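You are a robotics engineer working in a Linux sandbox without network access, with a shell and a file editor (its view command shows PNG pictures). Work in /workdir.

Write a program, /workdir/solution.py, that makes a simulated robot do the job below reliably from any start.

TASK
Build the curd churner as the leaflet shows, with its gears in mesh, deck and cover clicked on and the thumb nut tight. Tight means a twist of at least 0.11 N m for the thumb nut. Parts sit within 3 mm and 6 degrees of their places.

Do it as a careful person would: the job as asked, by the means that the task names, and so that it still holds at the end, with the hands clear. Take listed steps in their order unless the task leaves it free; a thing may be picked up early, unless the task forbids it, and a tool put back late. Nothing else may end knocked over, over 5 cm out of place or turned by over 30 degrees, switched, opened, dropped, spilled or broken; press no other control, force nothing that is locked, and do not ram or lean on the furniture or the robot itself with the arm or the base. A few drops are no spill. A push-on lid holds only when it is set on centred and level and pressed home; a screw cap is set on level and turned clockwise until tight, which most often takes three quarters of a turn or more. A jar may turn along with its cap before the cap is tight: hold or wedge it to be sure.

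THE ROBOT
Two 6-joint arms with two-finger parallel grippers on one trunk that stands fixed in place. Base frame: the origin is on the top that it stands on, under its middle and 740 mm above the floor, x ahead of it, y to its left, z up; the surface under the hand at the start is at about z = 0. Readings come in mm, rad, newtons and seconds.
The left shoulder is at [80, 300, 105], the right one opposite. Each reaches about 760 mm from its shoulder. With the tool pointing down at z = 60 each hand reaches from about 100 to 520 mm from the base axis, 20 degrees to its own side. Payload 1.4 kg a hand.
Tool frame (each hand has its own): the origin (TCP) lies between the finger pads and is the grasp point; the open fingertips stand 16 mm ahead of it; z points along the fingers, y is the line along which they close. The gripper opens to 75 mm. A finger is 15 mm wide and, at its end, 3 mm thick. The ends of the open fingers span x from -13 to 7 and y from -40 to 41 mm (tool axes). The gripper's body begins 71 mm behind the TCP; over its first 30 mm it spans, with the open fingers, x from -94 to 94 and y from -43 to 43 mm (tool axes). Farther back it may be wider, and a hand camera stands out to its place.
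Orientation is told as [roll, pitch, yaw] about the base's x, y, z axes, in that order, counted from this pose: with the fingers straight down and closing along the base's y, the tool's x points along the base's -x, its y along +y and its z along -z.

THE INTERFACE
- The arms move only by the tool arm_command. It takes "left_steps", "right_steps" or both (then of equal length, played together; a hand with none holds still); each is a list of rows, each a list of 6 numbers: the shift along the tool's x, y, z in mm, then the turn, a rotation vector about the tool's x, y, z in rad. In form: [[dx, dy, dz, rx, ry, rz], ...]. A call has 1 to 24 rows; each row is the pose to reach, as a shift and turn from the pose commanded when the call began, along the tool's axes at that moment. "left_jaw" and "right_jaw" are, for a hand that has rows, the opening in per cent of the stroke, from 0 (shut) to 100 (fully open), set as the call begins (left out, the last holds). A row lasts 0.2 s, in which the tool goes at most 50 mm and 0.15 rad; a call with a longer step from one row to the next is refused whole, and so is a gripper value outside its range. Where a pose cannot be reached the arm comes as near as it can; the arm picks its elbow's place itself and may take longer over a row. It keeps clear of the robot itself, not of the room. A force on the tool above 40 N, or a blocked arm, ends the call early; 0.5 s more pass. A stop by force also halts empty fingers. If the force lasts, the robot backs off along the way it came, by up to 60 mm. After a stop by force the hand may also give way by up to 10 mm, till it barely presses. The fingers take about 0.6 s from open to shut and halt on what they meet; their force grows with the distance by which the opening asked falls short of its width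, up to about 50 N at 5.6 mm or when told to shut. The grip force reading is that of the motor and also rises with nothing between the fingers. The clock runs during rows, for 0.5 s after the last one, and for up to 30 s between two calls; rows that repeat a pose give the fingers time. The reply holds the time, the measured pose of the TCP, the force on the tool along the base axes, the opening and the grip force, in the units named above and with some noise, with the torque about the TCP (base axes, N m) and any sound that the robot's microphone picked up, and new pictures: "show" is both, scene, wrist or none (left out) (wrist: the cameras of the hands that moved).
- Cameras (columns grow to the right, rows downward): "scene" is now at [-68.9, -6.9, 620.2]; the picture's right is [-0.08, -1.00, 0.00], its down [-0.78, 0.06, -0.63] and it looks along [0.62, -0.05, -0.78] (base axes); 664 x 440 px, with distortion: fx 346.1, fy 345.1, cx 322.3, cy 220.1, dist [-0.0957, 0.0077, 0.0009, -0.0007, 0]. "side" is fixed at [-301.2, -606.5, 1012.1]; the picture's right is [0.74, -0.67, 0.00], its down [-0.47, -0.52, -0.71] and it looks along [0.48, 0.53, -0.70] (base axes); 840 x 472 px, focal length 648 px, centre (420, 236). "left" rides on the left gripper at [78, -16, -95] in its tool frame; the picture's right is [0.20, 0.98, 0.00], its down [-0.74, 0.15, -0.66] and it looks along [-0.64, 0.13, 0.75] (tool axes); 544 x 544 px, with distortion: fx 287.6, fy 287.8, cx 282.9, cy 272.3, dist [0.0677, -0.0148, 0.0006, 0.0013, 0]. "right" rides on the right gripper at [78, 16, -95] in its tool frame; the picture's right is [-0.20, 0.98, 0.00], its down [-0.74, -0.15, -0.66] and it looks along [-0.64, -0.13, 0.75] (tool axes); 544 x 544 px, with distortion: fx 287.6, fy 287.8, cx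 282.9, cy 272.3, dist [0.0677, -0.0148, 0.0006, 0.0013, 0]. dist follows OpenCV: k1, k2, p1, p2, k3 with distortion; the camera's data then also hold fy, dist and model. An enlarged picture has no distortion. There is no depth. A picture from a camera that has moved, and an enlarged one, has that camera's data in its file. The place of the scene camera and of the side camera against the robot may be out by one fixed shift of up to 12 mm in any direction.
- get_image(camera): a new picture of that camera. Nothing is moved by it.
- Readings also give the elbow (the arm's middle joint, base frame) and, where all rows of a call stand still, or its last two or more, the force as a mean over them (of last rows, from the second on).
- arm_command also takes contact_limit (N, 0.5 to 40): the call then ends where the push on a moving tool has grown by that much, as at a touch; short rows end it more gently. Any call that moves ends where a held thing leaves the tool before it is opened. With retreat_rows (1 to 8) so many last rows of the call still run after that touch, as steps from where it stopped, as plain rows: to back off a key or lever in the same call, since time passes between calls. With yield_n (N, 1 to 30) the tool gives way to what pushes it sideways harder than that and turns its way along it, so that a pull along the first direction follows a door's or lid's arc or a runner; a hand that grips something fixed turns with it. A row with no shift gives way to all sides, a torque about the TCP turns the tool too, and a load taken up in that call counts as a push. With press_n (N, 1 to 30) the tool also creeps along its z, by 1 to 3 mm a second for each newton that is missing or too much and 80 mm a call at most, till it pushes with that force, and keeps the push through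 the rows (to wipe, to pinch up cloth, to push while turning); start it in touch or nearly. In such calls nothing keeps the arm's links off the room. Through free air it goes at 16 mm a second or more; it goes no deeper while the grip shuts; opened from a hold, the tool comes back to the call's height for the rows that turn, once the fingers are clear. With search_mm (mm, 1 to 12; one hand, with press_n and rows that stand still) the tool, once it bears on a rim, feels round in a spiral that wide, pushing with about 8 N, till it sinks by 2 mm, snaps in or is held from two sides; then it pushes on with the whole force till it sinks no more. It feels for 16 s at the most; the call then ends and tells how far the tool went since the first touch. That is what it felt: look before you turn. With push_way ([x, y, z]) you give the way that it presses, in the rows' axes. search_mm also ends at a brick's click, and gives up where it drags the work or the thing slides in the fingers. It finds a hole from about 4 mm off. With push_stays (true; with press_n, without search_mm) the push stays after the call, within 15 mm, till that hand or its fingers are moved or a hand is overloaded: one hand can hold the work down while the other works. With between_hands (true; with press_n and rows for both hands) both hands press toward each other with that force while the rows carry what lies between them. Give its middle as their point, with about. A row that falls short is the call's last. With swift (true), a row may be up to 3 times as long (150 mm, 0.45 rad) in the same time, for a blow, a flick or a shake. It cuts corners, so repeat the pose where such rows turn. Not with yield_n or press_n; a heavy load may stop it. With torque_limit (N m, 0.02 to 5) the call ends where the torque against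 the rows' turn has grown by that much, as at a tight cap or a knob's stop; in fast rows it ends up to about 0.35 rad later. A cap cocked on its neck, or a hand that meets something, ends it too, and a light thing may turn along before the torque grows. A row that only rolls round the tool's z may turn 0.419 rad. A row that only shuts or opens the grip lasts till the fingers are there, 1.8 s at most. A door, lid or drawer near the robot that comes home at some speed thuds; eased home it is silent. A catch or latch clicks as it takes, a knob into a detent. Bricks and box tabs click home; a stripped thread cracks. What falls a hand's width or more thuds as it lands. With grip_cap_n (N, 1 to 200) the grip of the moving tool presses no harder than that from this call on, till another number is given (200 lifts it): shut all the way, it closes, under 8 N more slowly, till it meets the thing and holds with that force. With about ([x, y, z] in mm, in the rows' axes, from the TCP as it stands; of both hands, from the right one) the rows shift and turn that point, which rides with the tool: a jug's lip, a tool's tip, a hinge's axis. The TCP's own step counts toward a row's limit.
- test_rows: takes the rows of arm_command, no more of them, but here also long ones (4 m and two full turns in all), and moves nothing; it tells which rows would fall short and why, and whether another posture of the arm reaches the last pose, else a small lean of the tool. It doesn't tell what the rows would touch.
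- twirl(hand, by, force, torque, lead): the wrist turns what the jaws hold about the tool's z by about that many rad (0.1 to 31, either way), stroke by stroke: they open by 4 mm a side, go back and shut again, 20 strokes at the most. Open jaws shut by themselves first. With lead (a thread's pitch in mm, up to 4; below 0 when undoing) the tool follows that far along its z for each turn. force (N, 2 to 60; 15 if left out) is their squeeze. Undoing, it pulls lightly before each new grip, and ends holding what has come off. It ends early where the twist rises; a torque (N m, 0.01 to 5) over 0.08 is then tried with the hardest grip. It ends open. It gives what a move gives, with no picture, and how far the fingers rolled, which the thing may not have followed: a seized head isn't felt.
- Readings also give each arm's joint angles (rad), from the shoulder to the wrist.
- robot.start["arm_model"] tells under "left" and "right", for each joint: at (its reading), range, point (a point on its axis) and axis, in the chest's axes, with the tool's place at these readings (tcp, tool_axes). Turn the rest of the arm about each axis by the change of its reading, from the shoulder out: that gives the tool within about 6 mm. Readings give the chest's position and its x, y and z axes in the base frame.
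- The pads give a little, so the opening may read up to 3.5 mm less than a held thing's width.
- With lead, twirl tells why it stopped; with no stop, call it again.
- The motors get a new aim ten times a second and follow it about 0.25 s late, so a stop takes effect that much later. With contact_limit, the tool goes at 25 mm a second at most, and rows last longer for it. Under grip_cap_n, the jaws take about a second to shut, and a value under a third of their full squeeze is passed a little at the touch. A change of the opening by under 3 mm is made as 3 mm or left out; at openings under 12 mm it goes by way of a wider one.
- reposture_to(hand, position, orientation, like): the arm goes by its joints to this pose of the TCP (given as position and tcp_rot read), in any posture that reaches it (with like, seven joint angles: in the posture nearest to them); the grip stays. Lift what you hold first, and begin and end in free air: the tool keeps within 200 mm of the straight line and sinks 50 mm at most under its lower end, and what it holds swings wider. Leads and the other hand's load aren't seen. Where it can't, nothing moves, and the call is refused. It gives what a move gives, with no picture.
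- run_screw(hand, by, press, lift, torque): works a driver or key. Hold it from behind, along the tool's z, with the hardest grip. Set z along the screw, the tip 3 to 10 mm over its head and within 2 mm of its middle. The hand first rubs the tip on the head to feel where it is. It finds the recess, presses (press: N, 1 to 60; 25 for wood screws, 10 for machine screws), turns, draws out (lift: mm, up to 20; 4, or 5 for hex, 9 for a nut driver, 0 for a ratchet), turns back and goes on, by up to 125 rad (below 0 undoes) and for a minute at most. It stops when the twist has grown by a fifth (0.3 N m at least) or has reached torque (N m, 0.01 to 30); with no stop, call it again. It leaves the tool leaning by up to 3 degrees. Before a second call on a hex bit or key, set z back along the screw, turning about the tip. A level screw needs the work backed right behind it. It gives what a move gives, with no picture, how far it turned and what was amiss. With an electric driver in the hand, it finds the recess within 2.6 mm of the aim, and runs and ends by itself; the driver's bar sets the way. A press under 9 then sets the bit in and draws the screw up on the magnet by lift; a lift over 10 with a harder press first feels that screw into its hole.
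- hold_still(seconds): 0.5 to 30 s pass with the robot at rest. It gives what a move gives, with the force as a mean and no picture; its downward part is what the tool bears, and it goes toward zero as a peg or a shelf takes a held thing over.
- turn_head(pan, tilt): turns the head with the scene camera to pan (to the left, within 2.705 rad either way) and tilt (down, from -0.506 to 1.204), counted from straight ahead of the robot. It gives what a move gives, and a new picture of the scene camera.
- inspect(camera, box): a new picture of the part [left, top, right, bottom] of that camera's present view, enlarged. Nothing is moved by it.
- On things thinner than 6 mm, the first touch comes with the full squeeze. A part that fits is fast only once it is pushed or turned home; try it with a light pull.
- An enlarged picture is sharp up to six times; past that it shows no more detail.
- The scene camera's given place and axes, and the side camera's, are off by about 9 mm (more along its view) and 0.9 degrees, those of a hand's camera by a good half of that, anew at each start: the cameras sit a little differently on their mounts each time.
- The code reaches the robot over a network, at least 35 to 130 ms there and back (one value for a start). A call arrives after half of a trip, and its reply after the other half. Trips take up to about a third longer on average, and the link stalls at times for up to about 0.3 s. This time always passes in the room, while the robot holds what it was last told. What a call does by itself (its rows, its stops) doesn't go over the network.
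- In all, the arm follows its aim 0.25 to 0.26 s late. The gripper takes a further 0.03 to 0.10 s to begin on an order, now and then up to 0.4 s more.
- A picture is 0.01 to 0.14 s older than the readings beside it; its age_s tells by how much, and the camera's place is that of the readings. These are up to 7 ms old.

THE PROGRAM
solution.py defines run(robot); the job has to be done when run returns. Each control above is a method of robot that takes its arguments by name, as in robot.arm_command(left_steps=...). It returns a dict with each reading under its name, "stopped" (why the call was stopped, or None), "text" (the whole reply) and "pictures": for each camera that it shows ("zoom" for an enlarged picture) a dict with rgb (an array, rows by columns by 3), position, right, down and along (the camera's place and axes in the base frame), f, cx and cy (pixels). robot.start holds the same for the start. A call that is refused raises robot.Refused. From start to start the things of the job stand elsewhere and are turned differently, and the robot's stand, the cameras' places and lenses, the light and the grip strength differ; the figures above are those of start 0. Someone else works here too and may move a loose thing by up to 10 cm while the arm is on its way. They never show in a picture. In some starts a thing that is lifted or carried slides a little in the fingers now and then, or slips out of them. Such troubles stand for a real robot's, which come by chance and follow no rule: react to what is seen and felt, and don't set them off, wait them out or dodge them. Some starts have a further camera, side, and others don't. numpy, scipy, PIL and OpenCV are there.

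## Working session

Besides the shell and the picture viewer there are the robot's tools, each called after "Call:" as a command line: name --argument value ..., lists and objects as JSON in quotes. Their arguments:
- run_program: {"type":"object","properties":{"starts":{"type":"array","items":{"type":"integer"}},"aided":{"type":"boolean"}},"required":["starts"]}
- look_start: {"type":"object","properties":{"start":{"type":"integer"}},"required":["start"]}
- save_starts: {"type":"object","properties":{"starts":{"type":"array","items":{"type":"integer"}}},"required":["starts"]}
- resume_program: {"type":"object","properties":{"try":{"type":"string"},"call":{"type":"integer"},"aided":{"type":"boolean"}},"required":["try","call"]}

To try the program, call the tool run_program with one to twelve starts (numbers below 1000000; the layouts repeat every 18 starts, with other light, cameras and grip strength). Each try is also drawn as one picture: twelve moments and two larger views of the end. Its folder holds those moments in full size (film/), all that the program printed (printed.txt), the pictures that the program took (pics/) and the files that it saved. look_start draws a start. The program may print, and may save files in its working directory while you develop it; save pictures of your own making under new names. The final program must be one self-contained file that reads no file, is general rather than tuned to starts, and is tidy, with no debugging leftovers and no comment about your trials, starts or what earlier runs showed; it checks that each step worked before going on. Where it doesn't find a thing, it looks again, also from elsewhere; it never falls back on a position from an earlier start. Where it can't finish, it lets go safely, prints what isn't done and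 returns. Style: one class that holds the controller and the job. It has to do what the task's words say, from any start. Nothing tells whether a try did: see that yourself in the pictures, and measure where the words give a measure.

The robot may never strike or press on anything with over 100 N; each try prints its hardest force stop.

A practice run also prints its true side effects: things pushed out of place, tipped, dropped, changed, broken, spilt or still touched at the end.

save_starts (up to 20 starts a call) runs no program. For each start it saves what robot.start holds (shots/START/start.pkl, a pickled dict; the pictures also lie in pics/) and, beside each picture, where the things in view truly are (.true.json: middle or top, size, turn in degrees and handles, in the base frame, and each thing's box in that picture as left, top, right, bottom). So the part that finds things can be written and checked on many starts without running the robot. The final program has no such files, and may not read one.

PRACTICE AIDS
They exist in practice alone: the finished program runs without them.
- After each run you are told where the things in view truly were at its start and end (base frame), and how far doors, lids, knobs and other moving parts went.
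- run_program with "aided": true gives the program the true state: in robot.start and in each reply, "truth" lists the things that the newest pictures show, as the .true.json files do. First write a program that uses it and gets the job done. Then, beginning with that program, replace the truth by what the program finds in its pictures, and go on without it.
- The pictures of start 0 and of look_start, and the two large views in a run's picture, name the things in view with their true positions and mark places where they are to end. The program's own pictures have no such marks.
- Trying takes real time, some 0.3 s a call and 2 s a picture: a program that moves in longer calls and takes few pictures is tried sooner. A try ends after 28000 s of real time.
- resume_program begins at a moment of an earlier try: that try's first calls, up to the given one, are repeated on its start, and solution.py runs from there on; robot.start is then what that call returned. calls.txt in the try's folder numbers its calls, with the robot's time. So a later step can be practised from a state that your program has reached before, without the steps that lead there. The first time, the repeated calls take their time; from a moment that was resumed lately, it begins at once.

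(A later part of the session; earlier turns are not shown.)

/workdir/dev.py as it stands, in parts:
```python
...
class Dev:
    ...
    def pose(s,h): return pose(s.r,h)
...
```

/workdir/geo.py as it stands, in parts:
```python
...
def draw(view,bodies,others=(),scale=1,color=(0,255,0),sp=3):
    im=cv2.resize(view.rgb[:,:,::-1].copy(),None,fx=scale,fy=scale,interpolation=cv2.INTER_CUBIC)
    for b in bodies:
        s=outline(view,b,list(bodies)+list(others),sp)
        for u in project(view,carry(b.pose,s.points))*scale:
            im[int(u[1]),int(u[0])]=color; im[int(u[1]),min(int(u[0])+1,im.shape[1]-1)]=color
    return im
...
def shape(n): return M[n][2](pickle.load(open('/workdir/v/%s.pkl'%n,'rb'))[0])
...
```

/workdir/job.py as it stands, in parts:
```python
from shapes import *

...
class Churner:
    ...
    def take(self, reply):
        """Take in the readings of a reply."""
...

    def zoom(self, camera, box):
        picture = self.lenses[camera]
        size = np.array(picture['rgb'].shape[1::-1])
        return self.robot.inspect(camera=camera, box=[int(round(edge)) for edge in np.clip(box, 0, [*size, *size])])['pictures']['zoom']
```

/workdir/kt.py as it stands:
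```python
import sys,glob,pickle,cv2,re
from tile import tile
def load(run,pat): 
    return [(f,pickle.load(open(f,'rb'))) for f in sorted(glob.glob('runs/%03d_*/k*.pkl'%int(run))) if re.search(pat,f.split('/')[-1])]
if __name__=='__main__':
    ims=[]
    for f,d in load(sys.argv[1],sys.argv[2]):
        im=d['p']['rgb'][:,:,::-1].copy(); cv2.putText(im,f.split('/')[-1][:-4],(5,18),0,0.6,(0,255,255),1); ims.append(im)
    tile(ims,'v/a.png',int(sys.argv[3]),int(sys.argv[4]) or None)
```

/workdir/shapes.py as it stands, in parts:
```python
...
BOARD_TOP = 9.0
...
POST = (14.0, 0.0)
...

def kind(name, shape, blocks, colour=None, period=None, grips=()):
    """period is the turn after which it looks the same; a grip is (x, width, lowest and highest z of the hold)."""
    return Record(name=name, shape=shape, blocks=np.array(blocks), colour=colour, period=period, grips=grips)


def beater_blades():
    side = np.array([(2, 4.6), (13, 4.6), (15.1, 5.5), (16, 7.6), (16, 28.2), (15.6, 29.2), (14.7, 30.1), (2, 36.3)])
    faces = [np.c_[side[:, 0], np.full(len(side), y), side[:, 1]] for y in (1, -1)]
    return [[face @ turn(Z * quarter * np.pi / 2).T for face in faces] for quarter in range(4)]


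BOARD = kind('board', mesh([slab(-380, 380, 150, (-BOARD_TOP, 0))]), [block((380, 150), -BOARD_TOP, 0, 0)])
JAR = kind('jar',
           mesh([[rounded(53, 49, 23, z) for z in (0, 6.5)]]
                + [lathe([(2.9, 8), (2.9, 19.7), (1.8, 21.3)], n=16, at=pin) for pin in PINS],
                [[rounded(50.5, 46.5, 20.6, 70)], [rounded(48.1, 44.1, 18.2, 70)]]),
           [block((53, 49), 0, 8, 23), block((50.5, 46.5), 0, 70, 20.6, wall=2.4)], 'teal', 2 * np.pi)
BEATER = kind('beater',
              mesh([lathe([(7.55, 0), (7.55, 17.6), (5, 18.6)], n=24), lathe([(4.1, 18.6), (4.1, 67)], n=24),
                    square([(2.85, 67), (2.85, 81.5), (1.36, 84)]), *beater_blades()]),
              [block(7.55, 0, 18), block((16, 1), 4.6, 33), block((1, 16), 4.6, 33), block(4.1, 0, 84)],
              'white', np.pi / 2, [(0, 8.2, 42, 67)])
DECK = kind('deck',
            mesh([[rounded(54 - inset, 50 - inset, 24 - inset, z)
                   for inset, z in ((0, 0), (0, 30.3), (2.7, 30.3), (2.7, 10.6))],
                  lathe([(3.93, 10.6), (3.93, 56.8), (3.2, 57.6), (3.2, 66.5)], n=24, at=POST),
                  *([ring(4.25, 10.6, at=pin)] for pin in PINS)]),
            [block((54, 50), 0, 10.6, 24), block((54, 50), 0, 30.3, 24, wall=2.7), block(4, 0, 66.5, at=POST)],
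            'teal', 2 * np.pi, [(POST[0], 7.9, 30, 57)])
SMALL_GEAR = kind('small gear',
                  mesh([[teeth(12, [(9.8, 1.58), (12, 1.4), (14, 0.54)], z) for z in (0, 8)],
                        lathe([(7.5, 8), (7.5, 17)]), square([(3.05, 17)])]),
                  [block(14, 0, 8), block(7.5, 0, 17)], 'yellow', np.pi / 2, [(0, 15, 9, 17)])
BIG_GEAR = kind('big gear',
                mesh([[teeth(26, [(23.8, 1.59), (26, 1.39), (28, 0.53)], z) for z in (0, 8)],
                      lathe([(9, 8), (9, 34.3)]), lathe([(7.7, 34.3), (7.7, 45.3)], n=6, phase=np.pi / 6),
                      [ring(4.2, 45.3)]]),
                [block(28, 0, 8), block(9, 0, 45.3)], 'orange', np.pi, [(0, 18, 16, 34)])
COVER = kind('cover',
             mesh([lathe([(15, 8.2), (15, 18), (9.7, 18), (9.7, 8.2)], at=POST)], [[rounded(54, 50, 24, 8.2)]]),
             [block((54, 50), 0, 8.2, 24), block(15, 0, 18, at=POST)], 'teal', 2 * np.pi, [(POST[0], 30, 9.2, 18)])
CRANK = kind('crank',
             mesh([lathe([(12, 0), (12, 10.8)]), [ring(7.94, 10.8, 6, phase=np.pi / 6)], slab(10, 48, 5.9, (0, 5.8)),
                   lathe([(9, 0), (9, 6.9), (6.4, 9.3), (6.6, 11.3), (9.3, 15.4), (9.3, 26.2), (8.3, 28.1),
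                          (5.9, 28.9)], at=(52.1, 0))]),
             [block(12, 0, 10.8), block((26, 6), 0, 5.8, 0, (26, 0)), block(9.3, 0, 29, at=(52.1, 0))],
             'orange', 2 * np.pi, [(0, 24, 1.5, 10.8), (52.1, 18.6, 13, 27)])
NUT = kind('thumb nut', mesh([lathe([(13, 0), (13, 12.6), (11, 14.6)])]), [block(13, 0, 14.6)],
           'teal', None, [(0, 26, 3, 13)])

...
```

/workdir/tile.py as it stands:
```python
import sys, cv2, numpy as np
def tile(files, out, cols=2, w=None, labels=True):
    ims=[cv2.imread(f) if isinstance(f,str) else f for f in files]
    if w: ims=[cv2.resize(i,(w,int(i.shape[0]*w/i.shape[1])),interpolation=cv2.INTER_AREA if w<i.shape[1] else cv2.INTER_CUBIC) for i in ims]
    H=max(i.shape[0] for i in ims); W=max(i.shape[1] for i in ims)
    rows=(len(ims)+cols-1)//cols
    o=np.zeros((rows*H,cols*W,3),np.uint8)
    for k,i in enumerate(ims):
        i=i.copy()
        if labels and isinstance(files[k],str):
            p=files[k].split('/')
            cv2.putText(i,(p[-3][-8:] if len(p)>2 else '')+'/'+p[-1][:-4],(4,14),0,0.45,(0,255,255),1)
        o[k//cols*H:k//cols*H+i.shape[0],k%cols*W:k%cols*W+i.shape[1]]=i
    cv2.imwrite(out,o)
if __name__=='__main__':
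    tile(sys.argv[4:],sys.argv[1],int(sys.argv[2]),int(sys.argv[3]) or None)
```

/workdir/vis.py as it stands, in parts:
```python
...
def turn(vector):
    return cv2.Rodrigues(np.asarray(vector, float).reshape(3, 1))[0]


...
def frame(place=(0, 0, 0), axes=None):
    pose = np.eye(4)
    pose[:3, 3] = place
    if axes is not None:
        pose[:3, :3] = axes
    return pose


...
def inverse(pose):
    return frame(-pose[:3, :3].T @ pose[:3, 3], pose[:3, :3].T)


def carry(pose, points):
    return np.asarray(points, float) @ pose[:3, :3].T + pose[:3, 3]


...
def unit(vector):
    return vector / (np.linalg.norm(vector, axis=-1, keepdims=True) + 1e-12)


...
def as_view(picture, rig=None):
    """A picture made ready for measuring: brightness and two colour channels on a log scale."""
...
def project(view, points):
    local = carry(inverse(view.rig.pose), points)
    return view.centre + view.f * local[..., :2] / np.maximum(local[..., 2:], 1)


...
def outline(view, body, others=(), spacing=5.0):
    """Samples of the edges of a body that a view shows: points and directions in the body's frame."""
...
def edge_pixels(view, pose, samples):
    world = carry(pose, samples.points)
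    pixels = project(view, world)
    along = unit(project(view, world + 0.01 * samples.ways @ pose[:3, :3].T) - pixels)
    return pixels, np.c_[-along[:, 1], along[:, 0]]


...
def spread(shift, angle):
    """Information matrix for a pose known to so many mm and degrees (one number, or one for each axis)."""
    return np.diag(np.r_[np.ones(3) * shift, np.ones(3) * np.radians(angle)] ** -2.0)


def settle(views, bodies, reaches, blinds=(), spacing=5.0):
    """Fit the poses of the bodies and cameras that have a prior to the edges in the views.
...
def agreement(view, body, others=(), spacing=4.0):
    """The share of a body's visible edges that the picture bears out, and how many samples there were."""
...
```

View /workdir/v/a.png

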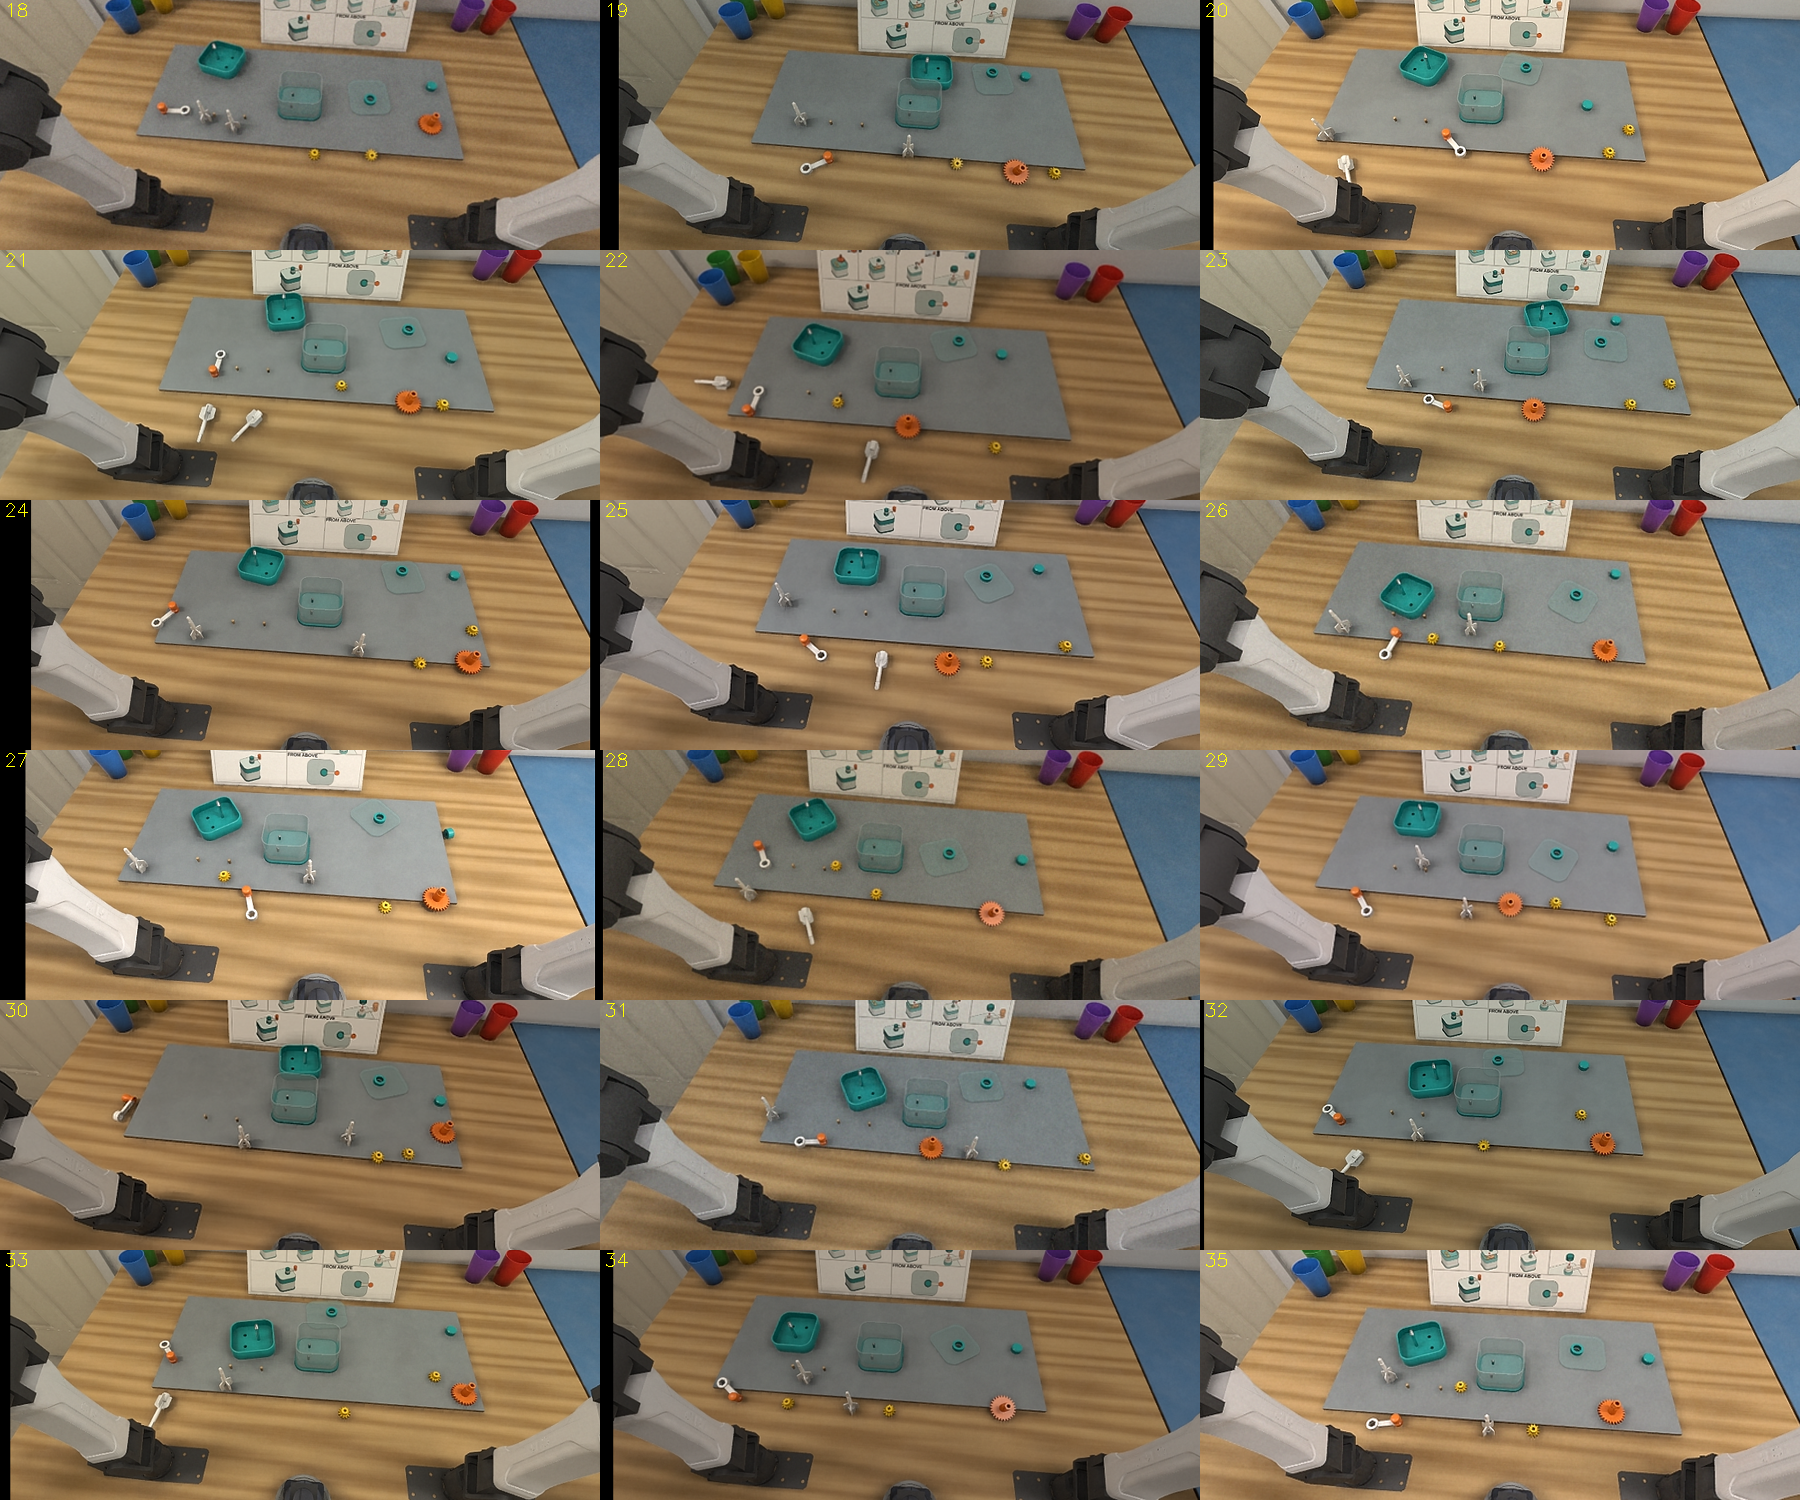

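```bash
cd /workdir; cat > fake.py <<'E'
# dev: offline robot that replays the survey tiles of starts 18..35
import glob,pickle,json,os,cv2,numpy as np
def lay(k): return glob.glob('/workdir/runs/01[01]_start%d'%(k+18))[0]
def truth(k):
    T={}
    for f in glob.glob('/workdir/shots/%d/pics/*.true.json'%k):
        d=json.load(open(f)); d=d if isinstance(d,list) else d.get('things',d)
        for t in d: T[t['name'],tuple(t['centre'])]=t
    return list(T.values())
class Fake:
    def __init__(s,k):
        d=lay(k); s.start=pickle.load(open(d+'/start.pkl','rb')); L=[pickle.load(open(f,'rb')) for f in sorted(glob.glob(d+'/k*.pkl'))]
        s.own={(x['cam'],x['tag']):x for x in L if x['cam']!='scene'}; s.full=[x for x in L if x['tag']=='full'][0]; s.wide=[x['p'] for x in L if x['tag']=='wide'][0]; s.tiles=[x['p'] for x in L if x['tag']=='tile']; s.n=0
    def turn_head(s,**k): return dict(s.full['r'],pictures={'scene':s.full['p']})
    def inspect(s,camera,box):
        s.n+=1; p=s.full['p']; K=np.array([[p['f'],0,p['cx']],[0,p['fy'],p['cy']],[0,0,1]])
        c=cv2.undistortPoints(np.array([[[box[0],box[1]]],[[box[2],box[3]]],[[box[0],box[3]]],[[box[2],box[1]]]],float),K,p['dist'])[:,0]; lo,hi=c.min(0),c.max(0)
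        f=min(664/(hi-lo)[0],441/(hi-lo)[1]); cx,cy=np.array([332,220.5])-f*(lo+hi)/2; out=np.zeros((441,664,3),np.uint8)
        for t in [s.wide]+s.tiles:
            a=f/t['f']; ox,oy=cx-a*t['cx'],cy-a*t['cy']
            if ox>664 or oy>441 or ox+a*664<0 or oy+a*441<0: continue
            im=t['rgb'] if a>.8 else cv2.GaussianBlur(t['rgb'],(0,0),.35/a)
            Mx=np.array([[a,0,ox+(a-1)/2],[0,a,oy+(a-1)/2]]); m=cv2.warpAffine(np.full(im.shape[:2],255,np.uint8),Mx,(664,441))==255
            out[m]=cv2.warpAffine(im,Mx,(664,441),flags=cv2.INTER_CUBIC,borderMode=cv2.BORDER_REPLICATE)[m]
        return {'pictures':{'zoom':dict(s.tiles[0],rgb=out,f=f,cx=cx,cy=cy)}}
E
python - <<'E'
from fake import *
from tile import tile
print(truth(9)[:2])
ims=[]
for k,box in ((9,(400,150,560,257)),(10,(90,200,250,307)),(10,(420,220,580,327)),(12,(60,180,220,287))):
    ims.append(Fake(k).inspect('scene',box)['pictures']['zoom']['rgb'][:,:,::-1])
# chroma histogram, board as the white reference
Hs=np.zeros((400,400,3)); N=np.zeros((400,400))
for k in range(18):
    F=Fake(k); im=cv2.GaussianBlur(F.inspect('scene',(60,170,600,330))['pictures']['zoom']['rgb'],(0,0),.1)[130:310].reshape(-1,3).astype(float); im=im[im.min(1)>0]
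    px=np.concatenate([t['rgb'][::3,::3].reshape(-1,3) for t in F.tiles[7:21]]).astype(float)
    l=np.log(px+16); ab=np.c_[l[:,0]-l[:,1],l[:,1]-l[:,2]]; g=np.median(ab[np.abs(ab).sum(1)<.2],0); w=np.median(ab[(ab[:,1]>.25)&(ab[:,0]>.1)],0)
    if k%3==0: print(k,g.round(2),(w-g).round(2))
    u=((ab-g)*120+[200,150]).astype(int).clip(0,399); np.add.at(N,(u[:,1],u[:,0]),1); np.add.at(Hs,(u[:,1],u[:,0]),px[:,::-1])
Hs=Hs/np.maximum(N,1)[...,None]*(N>3)[...,None]*1.3; Hs[30::60]=90; Hs[:,20::60]=90
ims.append(Hs.clip(0,255).astype(np.uint8)); ims.append(cv2.applyColorMap((np.log1p(N)*22).clip(0,255).astype(np.uint8),cv2.COLORMAP_JET))
tile(ims,'v/a.png',3,None)
E
```

```text
[{'name': 'churner beater', 'centre': [256.0, 30.0, 51.0], 'size': [32.0, 32.0, 84.0], 'yaw': -143.0, 'tilt': 0, 'foot_top_z': [9.0, 93.0]}, {'name': 'small gear', 'centre': [250.0, 223.0, 18.0], 'size': [28.0, 28.0, 17.0], 'yaw': 24.0, 'tilt': 0, 'foot_top_z': [9.0, 26.0]}]
0 [0.01 0.03] [0.22 0.34]
3 [-0.03  0.04] [0.22 0.34]
6 [-0.01  0.04] [0.23 0.34]
9 [-0.02  0.02] [0.22 0.34]
12 [0.02 0.06] [0.23 0.33]
15 [-0.01  0.07] [0.23 0.34]
```

View /workdir/v/a.png

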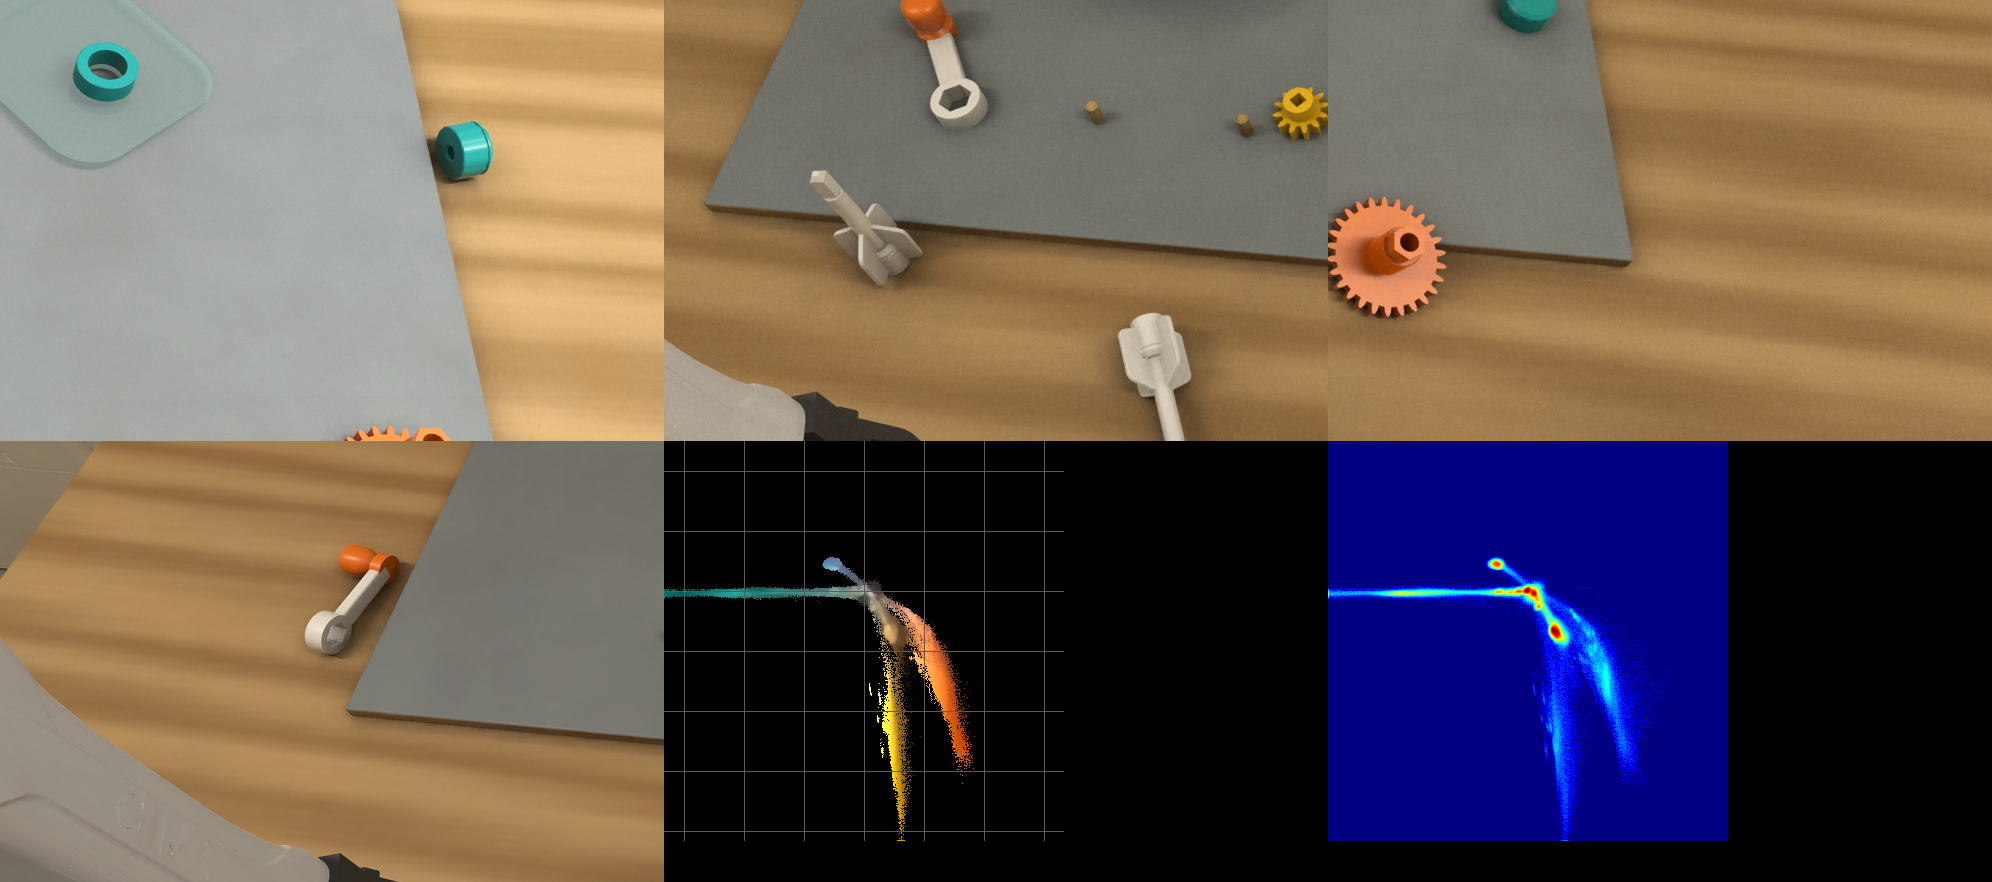

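```bash
cd /workdir; python - <<'E'
from fake import *
for t in truth(0): print(t)
print([t for t in truth(3) if 'beater' in t['name']],[t for t in truth(9) if 'nut' in t['name']],[t for t in truth(12) if 'crank' in t['name']])
E
cat > find.py <<'E'
from shapes import *


def body(kind, pose, info=None):
    """A thing in the picture; with an information matrix, fits may move it from this pose."""
    return Record(kind=kind, shape=kind.shape, pose=pose, guess=pose, info=info)


def loosen(thing, shift, angle, about=None):
    """Let fits move a thing by about so many mm and degrees, the turns being about the given point."""
    lever = np.eye(6)
    if about is not None:
        lever[:3, 3:] = np.cross(np.eye(3), about - thing.pose[:3, 3]).T
    thing.guess, thing.info = thing.pose, lever.T @ spread(shift, angle) @ lever
    return thing


def middle(thing):
    points = thing.shape.points
    return carry(thing.pose, (points.min(0) + points.max(0)) / 2)


def ray(view, pixel):
    return unit(view.rig.pose[:3, :3] @ np.r_[(pixel - view.centre) / view.f, 1])


def at_height(view, pixel, height):
    eye, way = view.rig.pose[:3, 3], ray(view, pixel)
    return eye + way * (height - eye[2]) / way[2]


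def stitched(pictures, focal):
    """One picture out of enlarged pictures of the same camera."""
    corners = np.array([(np.array([[0, 0], picture['rgb'].shape[1::-1]]) - [picture['cx'], picture['cy']])
                        * focal / picture['f'] for picture in pictures])
    low, high = corners[:, 0].min(0), corners[:, 1].max(0)
    size = tuple((high - low).astype(int).tolist())
    total, weight = np.zeros((*size[::-1], 3), np.float32), np.zeros(size[::-1], np.float32)
    for picture, corner in zip(pictures, corners[:, 0]):
        scale = focal / picture['f']
        warp = np.c_[scale * np.eye(2), corner - low + (scale - 1) / 2]
        inside = np.pad(np.ones(np.array(picture['rgb'].shape[:2]) - 4, np.float32), 2)
        share = cv2.warpAffine(cv2.distanceTransform(inside.astype(np.uint8), cv2.DIST_C, 3) ** 2, warp, size)
        total += share[..., None] * cv2.warpAffine(picture['rgb'], warp, size, flags=cv2.INTER_CUBIC)
        weight += share
    return dict(pictures[0], rgb=total / np.maximum(weight, 1e-6)[..., None], f=focal, cx=-low[0], cy=-low[1])


def chroma(view):
    """How red and how yellow each pixel is."""
    tone = np.log(cv2.GaussianBlur(view.rgb.astype(np.float32), (0, 0), 1.0) + 16)
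    return tone[..., :2] - tone[..., 1:]


def from_above(view, image, xs, ys):
    """An image of the view, sampled on a grid at the height of the board."""
    grid = np.stack(np.meshgrid(xs, ys, [BOARD_TOP], indexing='ij'), -1)[:, :, 0]
    return cv2.remap(image, (project(view, grid) - 0.5).astype(np.float32), None, cv2.INTER_LINEAR)


def find_board(view):
    """The grey board on the wooden top, roughly, and its tint."""
    cell, best = 4.0, (-np.inf,)
    xs, ys = np.arange(100, 640, cell), np.arange(-540, 640, cell)
    tint = from_above(view, chroma(view), xs, ys)
    grey = np.float32(tint[..., 1] < np.mean(np.percentile(tint[..., 1], [15, 85]))) - 0.5
    for yaw in np.radians(np.arange(-20, 21, 2)) - np.pi / 2:
        spots = np.stack(np.meshgrid(np.arange(-60, 61), np.arange(-115, 116), [0], indexing='ij'), -1)[:, :, 0]
        beyond = (np.abs(cell * spots @ turn(Z * yaw))[..., :2] - [380, 150]).max(-1)
        score = cv2.filter2D(grey, -1, np.float32((np.abs(beyond) < 20) * -np.sign(beyond)),
                             borderType=cv2.BORDER_CONSTANT)
        row, column = np.unravel_index(score.argmax(), score.shape)
        if score.max() > best[0]:
            best = (score.max(), frame([xs[row], ys[column], BOARD_TOP], turn(Z * yaw)))
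    return body(BOARD, best[1]), np.median(tint[grey > 0], axis=0)


def colour_masks(view, grey):
    red, yellow = (chroma(view) - grey).transpose(2, 0, 1)
    orange = (red - 0.6 * yellow > 0.14) & (red > 0.24)
    masks = {'teal': red < -0.2, 'orange': orange, 'yellow': (yellow - 0.5 * red > 0.42) & ~orange,
             'white': np.hypot(red - 0.07, yellow - 0.125) < 0.07}
    return {name: cv2.morphologyEx(np.uint8(mask), cv2.MORPH_OPEN, np.ones((3, 3))) for name, mask in masks.items()}


def ground(board, points, inset=2.0):
    """The height of what lies under the points: the board, or the top that it lies on."""
    local = np.abs(carry(inverse(board.pose), points)[..., :2])
    return BOARD_TOP * (local < np.array([380, 150]) - inset).all(-1)


def rest_on_ray(view, thing, pixel, board):
    """Slide a thing along a line of sight till it rests on the board or beside it."""
    around = carry(thing.pose, thing.shape.points) - middle(thing)
    heights = -around[:, 2].min() + np.linspace(BOARD_TOP, 0, 7)
    places = np.array([at_height(view, pixel, height) for height in heights])
    points = places[:, None] + around
    touching = (points[..., 2] - ground(board, points)).min(1) < 0.8
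    return frame(places[touching.argmax()] - middle(thing)) @ thing.pose


def resting_turns(kind, place, board):
    """The ways that a thing of this kind may be turned as it lies near a place."""
    def around(count, period=2 * np.pi):
        return [turn(Z * angle) for angle in np.arange(count) * period / count]

    upright = around(*kind.looks)
    turns = list(upright)
    local = carry(inverse(board.pose), place)
    for axis, half in ((0, 380), (1, 150)):
        if abs(abs(local[axis]) - half) < 1.5 * np.abs(kind.shape.points[:, :2]).max() + 5:
            edge = np.cross(Z, board.pose[:3, axis]) * np.sign(local[axis])
            turns += [turn(edge * np.radians(tilt)) @ axes for tilt in kind.tilts for axes in upright]
    for lying, count in kind.lying:
        turns += [axes @ lying for axes in around(count)]
    return turns


def edge_maps(view, low, high, shrink):
    """For a window of a view, shrunk: how clearly each pixel is an edge in each of eight directions."""
    size = np.ceil((high - low) / shrink).astype(int)
    warp = np.c_[np.eye(2), -low].astype(float)
    window = cv2.warpAffine(view.tone, warp, tuple((size * shrink).tolist()), borderMode=cv2.BORDER_REPLICATE)
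    window = cv2.GaussianBlur(cv2.resize(window, tuple(size.tolist()), interpolation=cv2.INTER_AREA), (0, 0), 0.5)
    by_x, by_y = cv2.Sobel(window, -1, 1, 0) / 8, cv2.Sobel(window, -1, 0, 1) / 8
    xx, yy, xy = (by_x ** 2).sum(2), (by_y ** 2).sum(2), (by_x * by_y).sum(2)
    angles = np.arange(8)[:, None, None] * np.pi / 4
    return np.float32((np.cos(angles) * (xx - yy) + np.sin(angles) * 2 * xy) / (xx + yy + 0.03 ** 2))


def match(view, things, reach, blinds=(), grain=1.4):
    """For each of some like guesses: how well its edges fit when shifted by up to so many mm, and that pixel shift."""
    scale = view.f / np.linalg.norm(middle(things[0]) - view.rig.pose[:3, 3])
    shrink = max(1, int(round(grain * scale)))
    span = int(reach * scale / shrink) + 1
    wide = Record(**{**vars(view), 'centre': view.centre + span * shrink, 'size': view.size + 2 * span * shrink})
    edges = [edge_pixels(view, thing.pose, outline(wide, thing, blinds, 1.8 * shrink)) for thing in things]
    spots = np.concatenate([pixels for pixels, _ in edges] + [view.size[None] / 2] * (not len(edges[0][0])))
    low = spots.min(0).astype(int) - (span + 1) * shrink
    maps = edge_maps(view, low, spots.max(0) + (span + 2) * shrink, shrink)
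    windows = np.lib.stride_tricks.sliding_window_view(maps, (2 * span + 1,) * 2, axis=(1, 2))
    results = []
    for pixels, normals in edges:
        column, row = ((pixels - low) / shrink).astype(int).T - span
        way = np.round(np.arctan2(normals[:, 1], normals[:, 0]) * 8 / np.pi).astype(int) % 8
        score = windows[way, row, column].sum(0) / (len(way) + 20)
        results.append((float(score.max()), (np.array(np.unravel_index(score.argmax(), score.shape))[::-1] - span) * shrink))
    return results


def fit_resting(view, thing, board, blinds=(), reaches=(3, 2.5, 2, 1.5, 1, 0.7)):
    """Fit a thing that lies on the board or beside it. Returns how well the view bears it out."""
    free = thing.pose[2, 2] < 0.999
    settle([view], [loosen(thing, [5, 5, 0.3], [6, 6, 8] if free else [0.1, 0.1, 8], middle(thing))], reaches, blinds)
    thing.pose, thing.info = rest_on_ray(view, thing, project(view, middle(thing)), board), None
    return agreement(view, thing, blinds)[0]


def silhouette(view, thing, shape):
    mask = np.zeros(shape, np.uint8)
    for corners in np.round(project(view, carry(thing.pose, thing.shape.points))).astype(np.int32)[thing.shape.faces]:
        cv2.fillConvexPoly(mask, corners, 1)
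    return mask


def candidates(view, kind, mask, board, blinds):
    """Fits of a kind of thing to the patches of its colour, as (agreement, body), the best first."""
    found = []
    _, _, boxes, centres = cv2.connectedComponentsWithStats(cv2.dilate(mask, np.ones((5, 5))))
    for box, centre in zip(boxes[1:], centres[1:]):
        place = at_height(view, centre, 20)
        grain = np.linalg.norm(place - view.rig.pose[:3, 3]) / view.f
        if not kind.patch[0] < box[4] * grain ** 2 < kind.patch[1]:
            continue
        guesses = [body(kind, frame(axes=axes)) for axes in resting_turns(kind, place, board)]
        for guess in guesses:
            guess.pose = rest_on_ray(view, guess, centre, board)
            guess.pose = rest_on_ray(view, guess, centre + project(view, middle(guess))
                                     - project(view, carry(guess.pose, kind.mark)), board)
        size = np.ptp(kind.shape.points, axis=0).max()
        results = match(view, guesses, max(0.3 * size, (box[2:4].max() * grain - 0.6 * size) / 2), blinds)
        fits = []
        for index in np.argsort([-score for score, _ in results])[:6]:
            guess = guesses[index]
            guess.pose = rest_on_ray(view, guess, project(view, middle(guess)) + results[index][1], board)
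            fits.append((fit_resting(view, guess, board, blinds), guess))
        found.append(max(fits, key=lambda fit: fit[0]))
    return sorted(found, key=lambda fit: -fit[0])
E
python - <<'E'
import re
s=open('/workdir/shapes.py').read()
a=s.index("def kind("); b=s.index("def beater_blades")
s=s[:a]+'''def kind(name, shape, blocks, **traits):
    """What is known of a kind of thing.

    colour, patch, mark: its colour, how large a patch of it may look (mm2), and the middle of that patch;
    looks: in how many turns it is sought standing, and after what turn it looks the same;
    tilts, lying: how it may lean on the board's edge (degrees), and how it may lie, with the turns sought;
    grips: where it may be held, as x, width, and the lowest and highest z."""
    return Record(**{**dict(name=name, shape=shape, blocks=np.array(blocks), tilts=(), lying=(), grips=()), **traits})


'''+s[b:]
s=s.replace("wall=2.4)], 'teal', 2 * np.pi)","wall=2.4)],\n           colour='teal', patch=(600, 4e4), mark=(0, 0, 6), looks=(48, 2 * np.pi))")
s=s.replace("'white', np.pi / 2, [(0, 8.2, 42, 67)])","colour='white', patch=(130, 3000), mark=(0, 0, 28), looks=(6, np.pi / 2), grips=[(0, 8.2, 42, 67)],\n              lying=[(turn(Y * 1.66) @ turn(Z * np.pi / 4), 48)])")
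s=s.replace("'teal', 2 * np.pi, [(POST[0], 7.9, 30, 57)])","colour='teal', patch=(3000, 4e4), mark=(0, 0, 15), looks=(48, 2 * np.pi), grips=[(POST[0], 7.9, 30, 57)])")
s=s.replace("'yellow', np.pi / 2, [(0, 15, 9, 17)])","colour='yellow', patch=(80, 2200),\n                  mark=(0, 0, 8), looks=(9, np.pi / 2), tilts=(20, 36), grips=[(0, 15, 9, 17)])")
s=s.replace("'orange', np.pi, [(0, 18, 16, 34)])","colour='orange', patch=(700, 6000),\n                mark=(0, 0, 10), looks=(10, 10 * np.pi / 26), tilts=(11, 19), grips=[(0, 18, 16, 34)])")
s=s.replace("'teal', 2 * np.pi, [(POST[0], 30, 9.2, 18)])","colour='teal', patch=(400, 4e4),\n             mark=(*POST, 14), looks=(48, 2 * np.pi), grips=[(POST[0], 30, 9.2, 18)])")
s=s.replace("'orange', 2 * np.pi, [(0, 24, 1.5, 10.8), (52.1, 18.6, 13, 27)])","colour='orange', patch=(150, 1400), mark=(52.1, 0, 16), looks=(48, 2 * np.pi), tilts=(12,),\n             lying=[(turn(X * side * np.pi / 2), 36) for side in (1, -1)],\n             grips=[(0, 24, 1.5, 10.8), (52.1, 18.6, 13, 27)])")
s=s.replace("'teal', None, [(0, 26, 3, 13)])","colour='teal', patch=(250, 1600), mark=(0, 0, 8), looks=(1, 0), tilts=(20, 36),\n           lying=[(turn(Y * np.pi / 2), 18)], grips=[(0, 26, 3, 13)])")
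open('/workdir/shapes.py','w').write(s)
s=open('/workdir/job.py').read()
s=s.replace('from shapes import *','from find import *')
a=s.index('    def zoom(')
s=s[:a]+'''    def zoom(self, camera, sights, margin=0.0):
        """An enlarged picture around some lines of sight (camera axes), with a margin in radians."""
        lens = self.lenses[camera]
        size = np.array(lens['rgb'].shape[1::-1])
        matrix = np.array([[lens['f'], 0, lens['cx']], [0, lens.get('fy', lens['f']), lens['cy']], [0, 0, 1]])
        flat = np.clip(sights[:, :2] / np.maximum(sights[:, 2:], 1e-3), -1.3, 1.3)
        pixels = cv2.projectPoints(np.c_[flat, np.ones(len(flat))], np.zeros(3), np.zeros(3), matrix,
                                   np.array(lens.get('dist', np.zeros(5)), float))[0][:, 0]
        low, high = pixels.min(0) - margin * lens['f'], pixels.max(0) + margin * lens['f']
        half = size * np.clip(((high - low) / size).max(), 1 / 6, 1) / 2
        centre = np.clip((low + high) / 2, half, size - half)
        return self.enlarge(camera, np.r_[centre - half, centre + half])

    def enlarge(self, camera, box):
        return self.robot.inspect(camera=camera, box=[int(round(edge)) for edge in box])['pictures']['zoom']

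    def panorama(self):
        """A sharp view of the whole work top."""
        width, height = self.lenses['scene']['rgb'].shape[1::-1]
        boxes = [np.array([left, top, left + 0.3, top + 0.3]) * [width, height, width, height]
                 for top in (0.29, 0.53) for left in np.linspace(0, 0.7, 4)]
        return as_view(stitched([self.enlarge('scene', box) for box in boxes], 1100), self.head)

    def scene_view(self, things, margin=0.03):
        points = np.concatenate([carry(thing.pose, thing.shape.points) for thing in things])
        return as_view(self.zoom('scene', carry(inverse(self.head.pose), points), margin), self.head)

    def get_bearings(self):
        """Turn the head to the work, and set the head's camera right by the board, which gives the frame."""
        reply = self.robot.turn_head(pan=0.08, tilt=0.98)
        self.take(reply)
        self.lenses['scene'], self.head = reply['pictures']['scene'], None
        view = self.panorama()
        self.head = view.rig
        self.board, self.grey = find_board(view)
        loosen(self.head, 10, 0.9)
        loosen(self.board, [200, 200, 0.01], [0.001, 0.001, 20])
        settle([view], [self.board], (14, 12, 10, 8, 6, 5, 4, 3, 2, 1.5, 1, 1))
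        self.head.info = self.board.info = None
        return view

    def survey(self, view, kinds):
        """Find things of these kinds in a view of the work top."""
        masks, found = colour_masks(view, self.grey), []
        corners = project(view, np.array([[x, y, 10] for x, y in ((60, -470), (60, 570), (545, 570), (545, -470))]))
        area = cv2.fillConvexPoly(np.zeros(view.tone.shape[:2], np.uint8), corners.astype(np.int32), 1)
        for kind_ in kinds:
            options = candidates(view, kind_, masks[kind_.colour] & area, self.board, found)
            self.options = options
            if options:
                options[0][1].score = [round(o[0], 2) for o in options[:3]]
                found.append(options[0][1])
                area &= 1 - cv2.dilate(silhouette(view, found[-1], area.shape), np.ones((7, 7)))
        return found
'''
open('/workdir/job.py','w').write(s)
E
cat > t3.py <<'E'
import sys,time
from job import *
from fake import *
from geo import draw
from tile import tile
np.set_printoptions(precision=1,suppress=True,linewidth=200)
NM={'jar':'churner jar','deck':'gear deck','cover':'gear cover','crank':'churner crank','beater':'churner beater'}
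ims=[]
for k in ([int(a) for a in sys.argv[1:]] or range(18)):
    F=Fake(k); s=Churner(F); t0=time.time(); v=s.get_bearings(); t1=time.time(); T=truth(k)
    bt=[t for t in T if 'board' in t['name']][0]; W=frame([*bt['centre'][:2],9],turn(Z*np.radians(bt['yaw'])))@inverse(s.board.pose)
    found=s.survey(v,[DECK,JAR,BIG_GEAR,CRANK,COVER,NUT,SMALL_GEAR,SMALL_GEAR,BEATER,BEATER]); o=[]
    for b in found:
        c=carry(W,middle(b)); t=min([t for t in T if t['name']==NM.get(b.kind.name,b.kind.name)],key=lambda t:np.linalg.norm(t['centre']-c))
        e=np.linalg.norm(c-t['centre']); tl=np.degrees(np.arccos(min(1,b.pose[2,2]))); P=W@b.pose; per=np.degrees(b.kind.looks[1]) or 1e-9
        if b.kind is BIG_GEAR: per=180
        dy=(np.degrees(np.arctan2(P[1,0],P[0,0]))-t['yaw']+per/2)%per-per/2 if t['tilt']<45 else 0
        bad=e>3 or abs(tl-t['tilt'])>4 or abs(dy)>3
        o.append('%s %s'%(b.kind.name[:3],b.score[0])+(' <%s e%.0f t%.0f/%.0f y%.0f>'%(b.score[1:],e,tl,t['tilt'],dy) if bad else ''))
    print(k,'%.0f+%.0fs'%(t1-t0,time.time()-t1),'b%.2f'%agreement(v,s.board)[0],len(found),'; '.join(o),flush=True)
    v.rgb=v.rgb.astype(np.uint8); ims.append(draw(v,found+[s.board]))
tile(ims[:2],'v/a.png',1,None)
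E
python t3.py 0 2
```

```text
{'name': 'churner beater', 'centre': [257.0, 190.0, 51.0], 'size': [32.0, 32.0, 84.0], 'yaw': 103.0, 'tilt': 0, 'foot_top_z': [9.0, 93.0]}
{'name': 'small gear', 'centre': [216.0, -131.0, 14.0], 'size': [28.0, 28.0, 17.0], 'yaw': -146.0, 'tilt': 28, 'foot_top_z': [-3.0, 30.0]}
{'name': 'churner beater', 'centre': [276.0, 260.0, 51.0], 'size': [32.0, 32.0, 84.0], 'yaw': 71.0, 'tilt': 0, 'foot_top_z': [9.0, 93.0]}
{'name': 'small gear', 'centre': [210.0, -4.0, 9.0], 'size': [28.0, 28.0, 17.0], 'yaw': -151.0, 'tilt': 0, 'foot_top_z': [0.0, 17.0]}
{'name': 'big gear', 'centre': [308.0, -275.0, 32.0], 'size': [56.0, 55.0, 45.0], 'yaw': -134.0, 'tilt': 0, 'foot_top_z': [9.0, 54.0]}
{'name': 'churner crank', 'centre': [295.0, 344.0, 24.0], 'size': [74.0, 24.0, 30.0], 'yaw': 93.0, 'tilt': 0, 'foot_top_z': [9.0, 39.0], 'box': [339, -19, 523, 12]}
{'name': 'gear deck', 'centre': [464.0, 263.0, 43.0], 'size': [108.0, 100.0, 67.0], 'yaw': 75.0, 'tilt': 0, 'foot_top_z': [9.0, 76.0], 'box': [158, 178, 313, 318]}
{'name': 'gear cover', 'centre': [378.0, -132.0, 18.0], 'size': [108.0, 100.0, 18.0], 'yaw': -174.0, 'tilt': 0, 'foot_top_z': [9.0, 27.0]}
{'name': 'thumb nut', 'centre': [423.0, -295.0, 17.0], 'size': [26.0, 26.0, 15.0], 'yaw': -177.0, 'tilt': 0, 'foot_top_z': [9.0, 24.0]}
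{'name': 'churner jar', 'centre': [345.0, 40.0, 44.0], 'size': [106.0, 98.0, 70.0], 'yaw': -90.0, 'tilt': 0, 'foot_top_z': [9.0, 79.0]}
{'name': 'churner work board', 'centre': [375.0, 40.0, 12.0], 'size': [760.0, 300.0, 23.0], 'yaw': -90.0, 'tilt': 0, 'foot_top_z': [0.0, 23.0], 'box': [-8, -21, 577, 307]}
{'name': 'purple stock tumbler', 'centre': [680.0, -425.0, 45.0], 'size': [68.0, 68.0, 90.0], 'yaw': 90.0, 'tilt': 0, 'foot_top_z': [0.0, 90.0]}
{'name': 'blue stock tumbler', 'centre': [585.0, 575.0, 45.0], 'size': [68.0, 68.0, 90.0], 'yaw': 90.0, 'tilt': 0, 'foot_top_z': [0.0, 90.0], 'box': [471, 338, 573, 447]}
{'name': 'churner leaflet', 'centre': [652.0, -38.0, 133.0], 'size': [420.0, 193.0, 265.0], 'yaw': -90.0, 'tilt': 0, 'foot_top_z': [0.0, 265.0], 'box': [-9, 289, 116, 565]}
{'name': 'red stock tumbler', 'centre': [675.0, -510.0, 45.0], 'size': [68.0, 68.0, 90.0], 'yaw': 90.0, 'tilt': 0, 'foot_top_z': [0.0, 90.0]}
{'name': 'yellow stock tumbler', 'centre': [685.0, 505.0, 45.0], 'size': [68.0, 68.0, 90.0], 'yaw': 90.0, 'tilt': 0, 'foot_top_z': [0.0, 90.0]}
[{'name': 'churner beater', 'centre': [150.0, 149.0, 12.0], 'size': [32.0, 32.0, 84.0], 'yaw': 54.0, 'tilt': 90, 'foot_top_z': [-10.0, 35.0]}, {'name': 'churner beater', 'centre': [149.0, 239.0, 16.0], 'size': [32.0, 32.0, 84.0], 'yaw': -93.0, 'tilt': 90, 'foot_top_z': [0.0, 32.0]}] [{'name': 'thumb nut', 'centre': [413.0, -305.0, 13.0], 'size': [26.0, 26.0, 15.0], 'yaw': 25.0, 'tilt': 85, 'foot_top_z': [-5.0, 30.0]}] [{'name': 'churner crank', 'centre': [299.0, 453.0, 11.0], 'size': [74.0, 24.0, 30.0], 'yaw': -11.0, 'tilt': 88, 'foot_top_z': [-4.0, 26.0], 'box': [519, 42, 575, 128]}]
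0 1+5s b0.87 10 dec 0.75; jar 0.67; big 0.79; cra 0.81; cov 0.59 <[0.2] e7 t0/0 y0>; thu 0.75; sma 0.83; sma 0.73; bea 0.73; bea 0.72
2 1+4s b0.84 10 dec 0.78; jar 0.67; big 0.77 <[] e1 t14/13 y-43>; cra 0.86; cov 0.69 <[0.12] e8 t0/0 y-1>; thu 0.8; sma 0.83 <[0.81] e1 t0/0 y30>; sma 0.81; bea 0.77; bea 0.38 <[0.3, 0.3] e688 t93/90 y0>
```

```bash
cd /workdir; python - <<'E'
from fake import *
from kt import load
from tile import tile
ims=[]
for k in (2,14,15): ims.append(Fake(k).inspect('scene',(80,250,240,357) if k!=15 else (100,250,260,357))['pictures']['zoom']['rgb'][:,:,::-1])
L=load(5,r'coverg[lr]\d.pkl')
for f,d in L[:3]: ims.append(cv2.resize(d['p']['rgb'][:,:,::-1],(544,544)))
tile(ims,'v/a.png',3,None)
E
```

```text
(no output)
```

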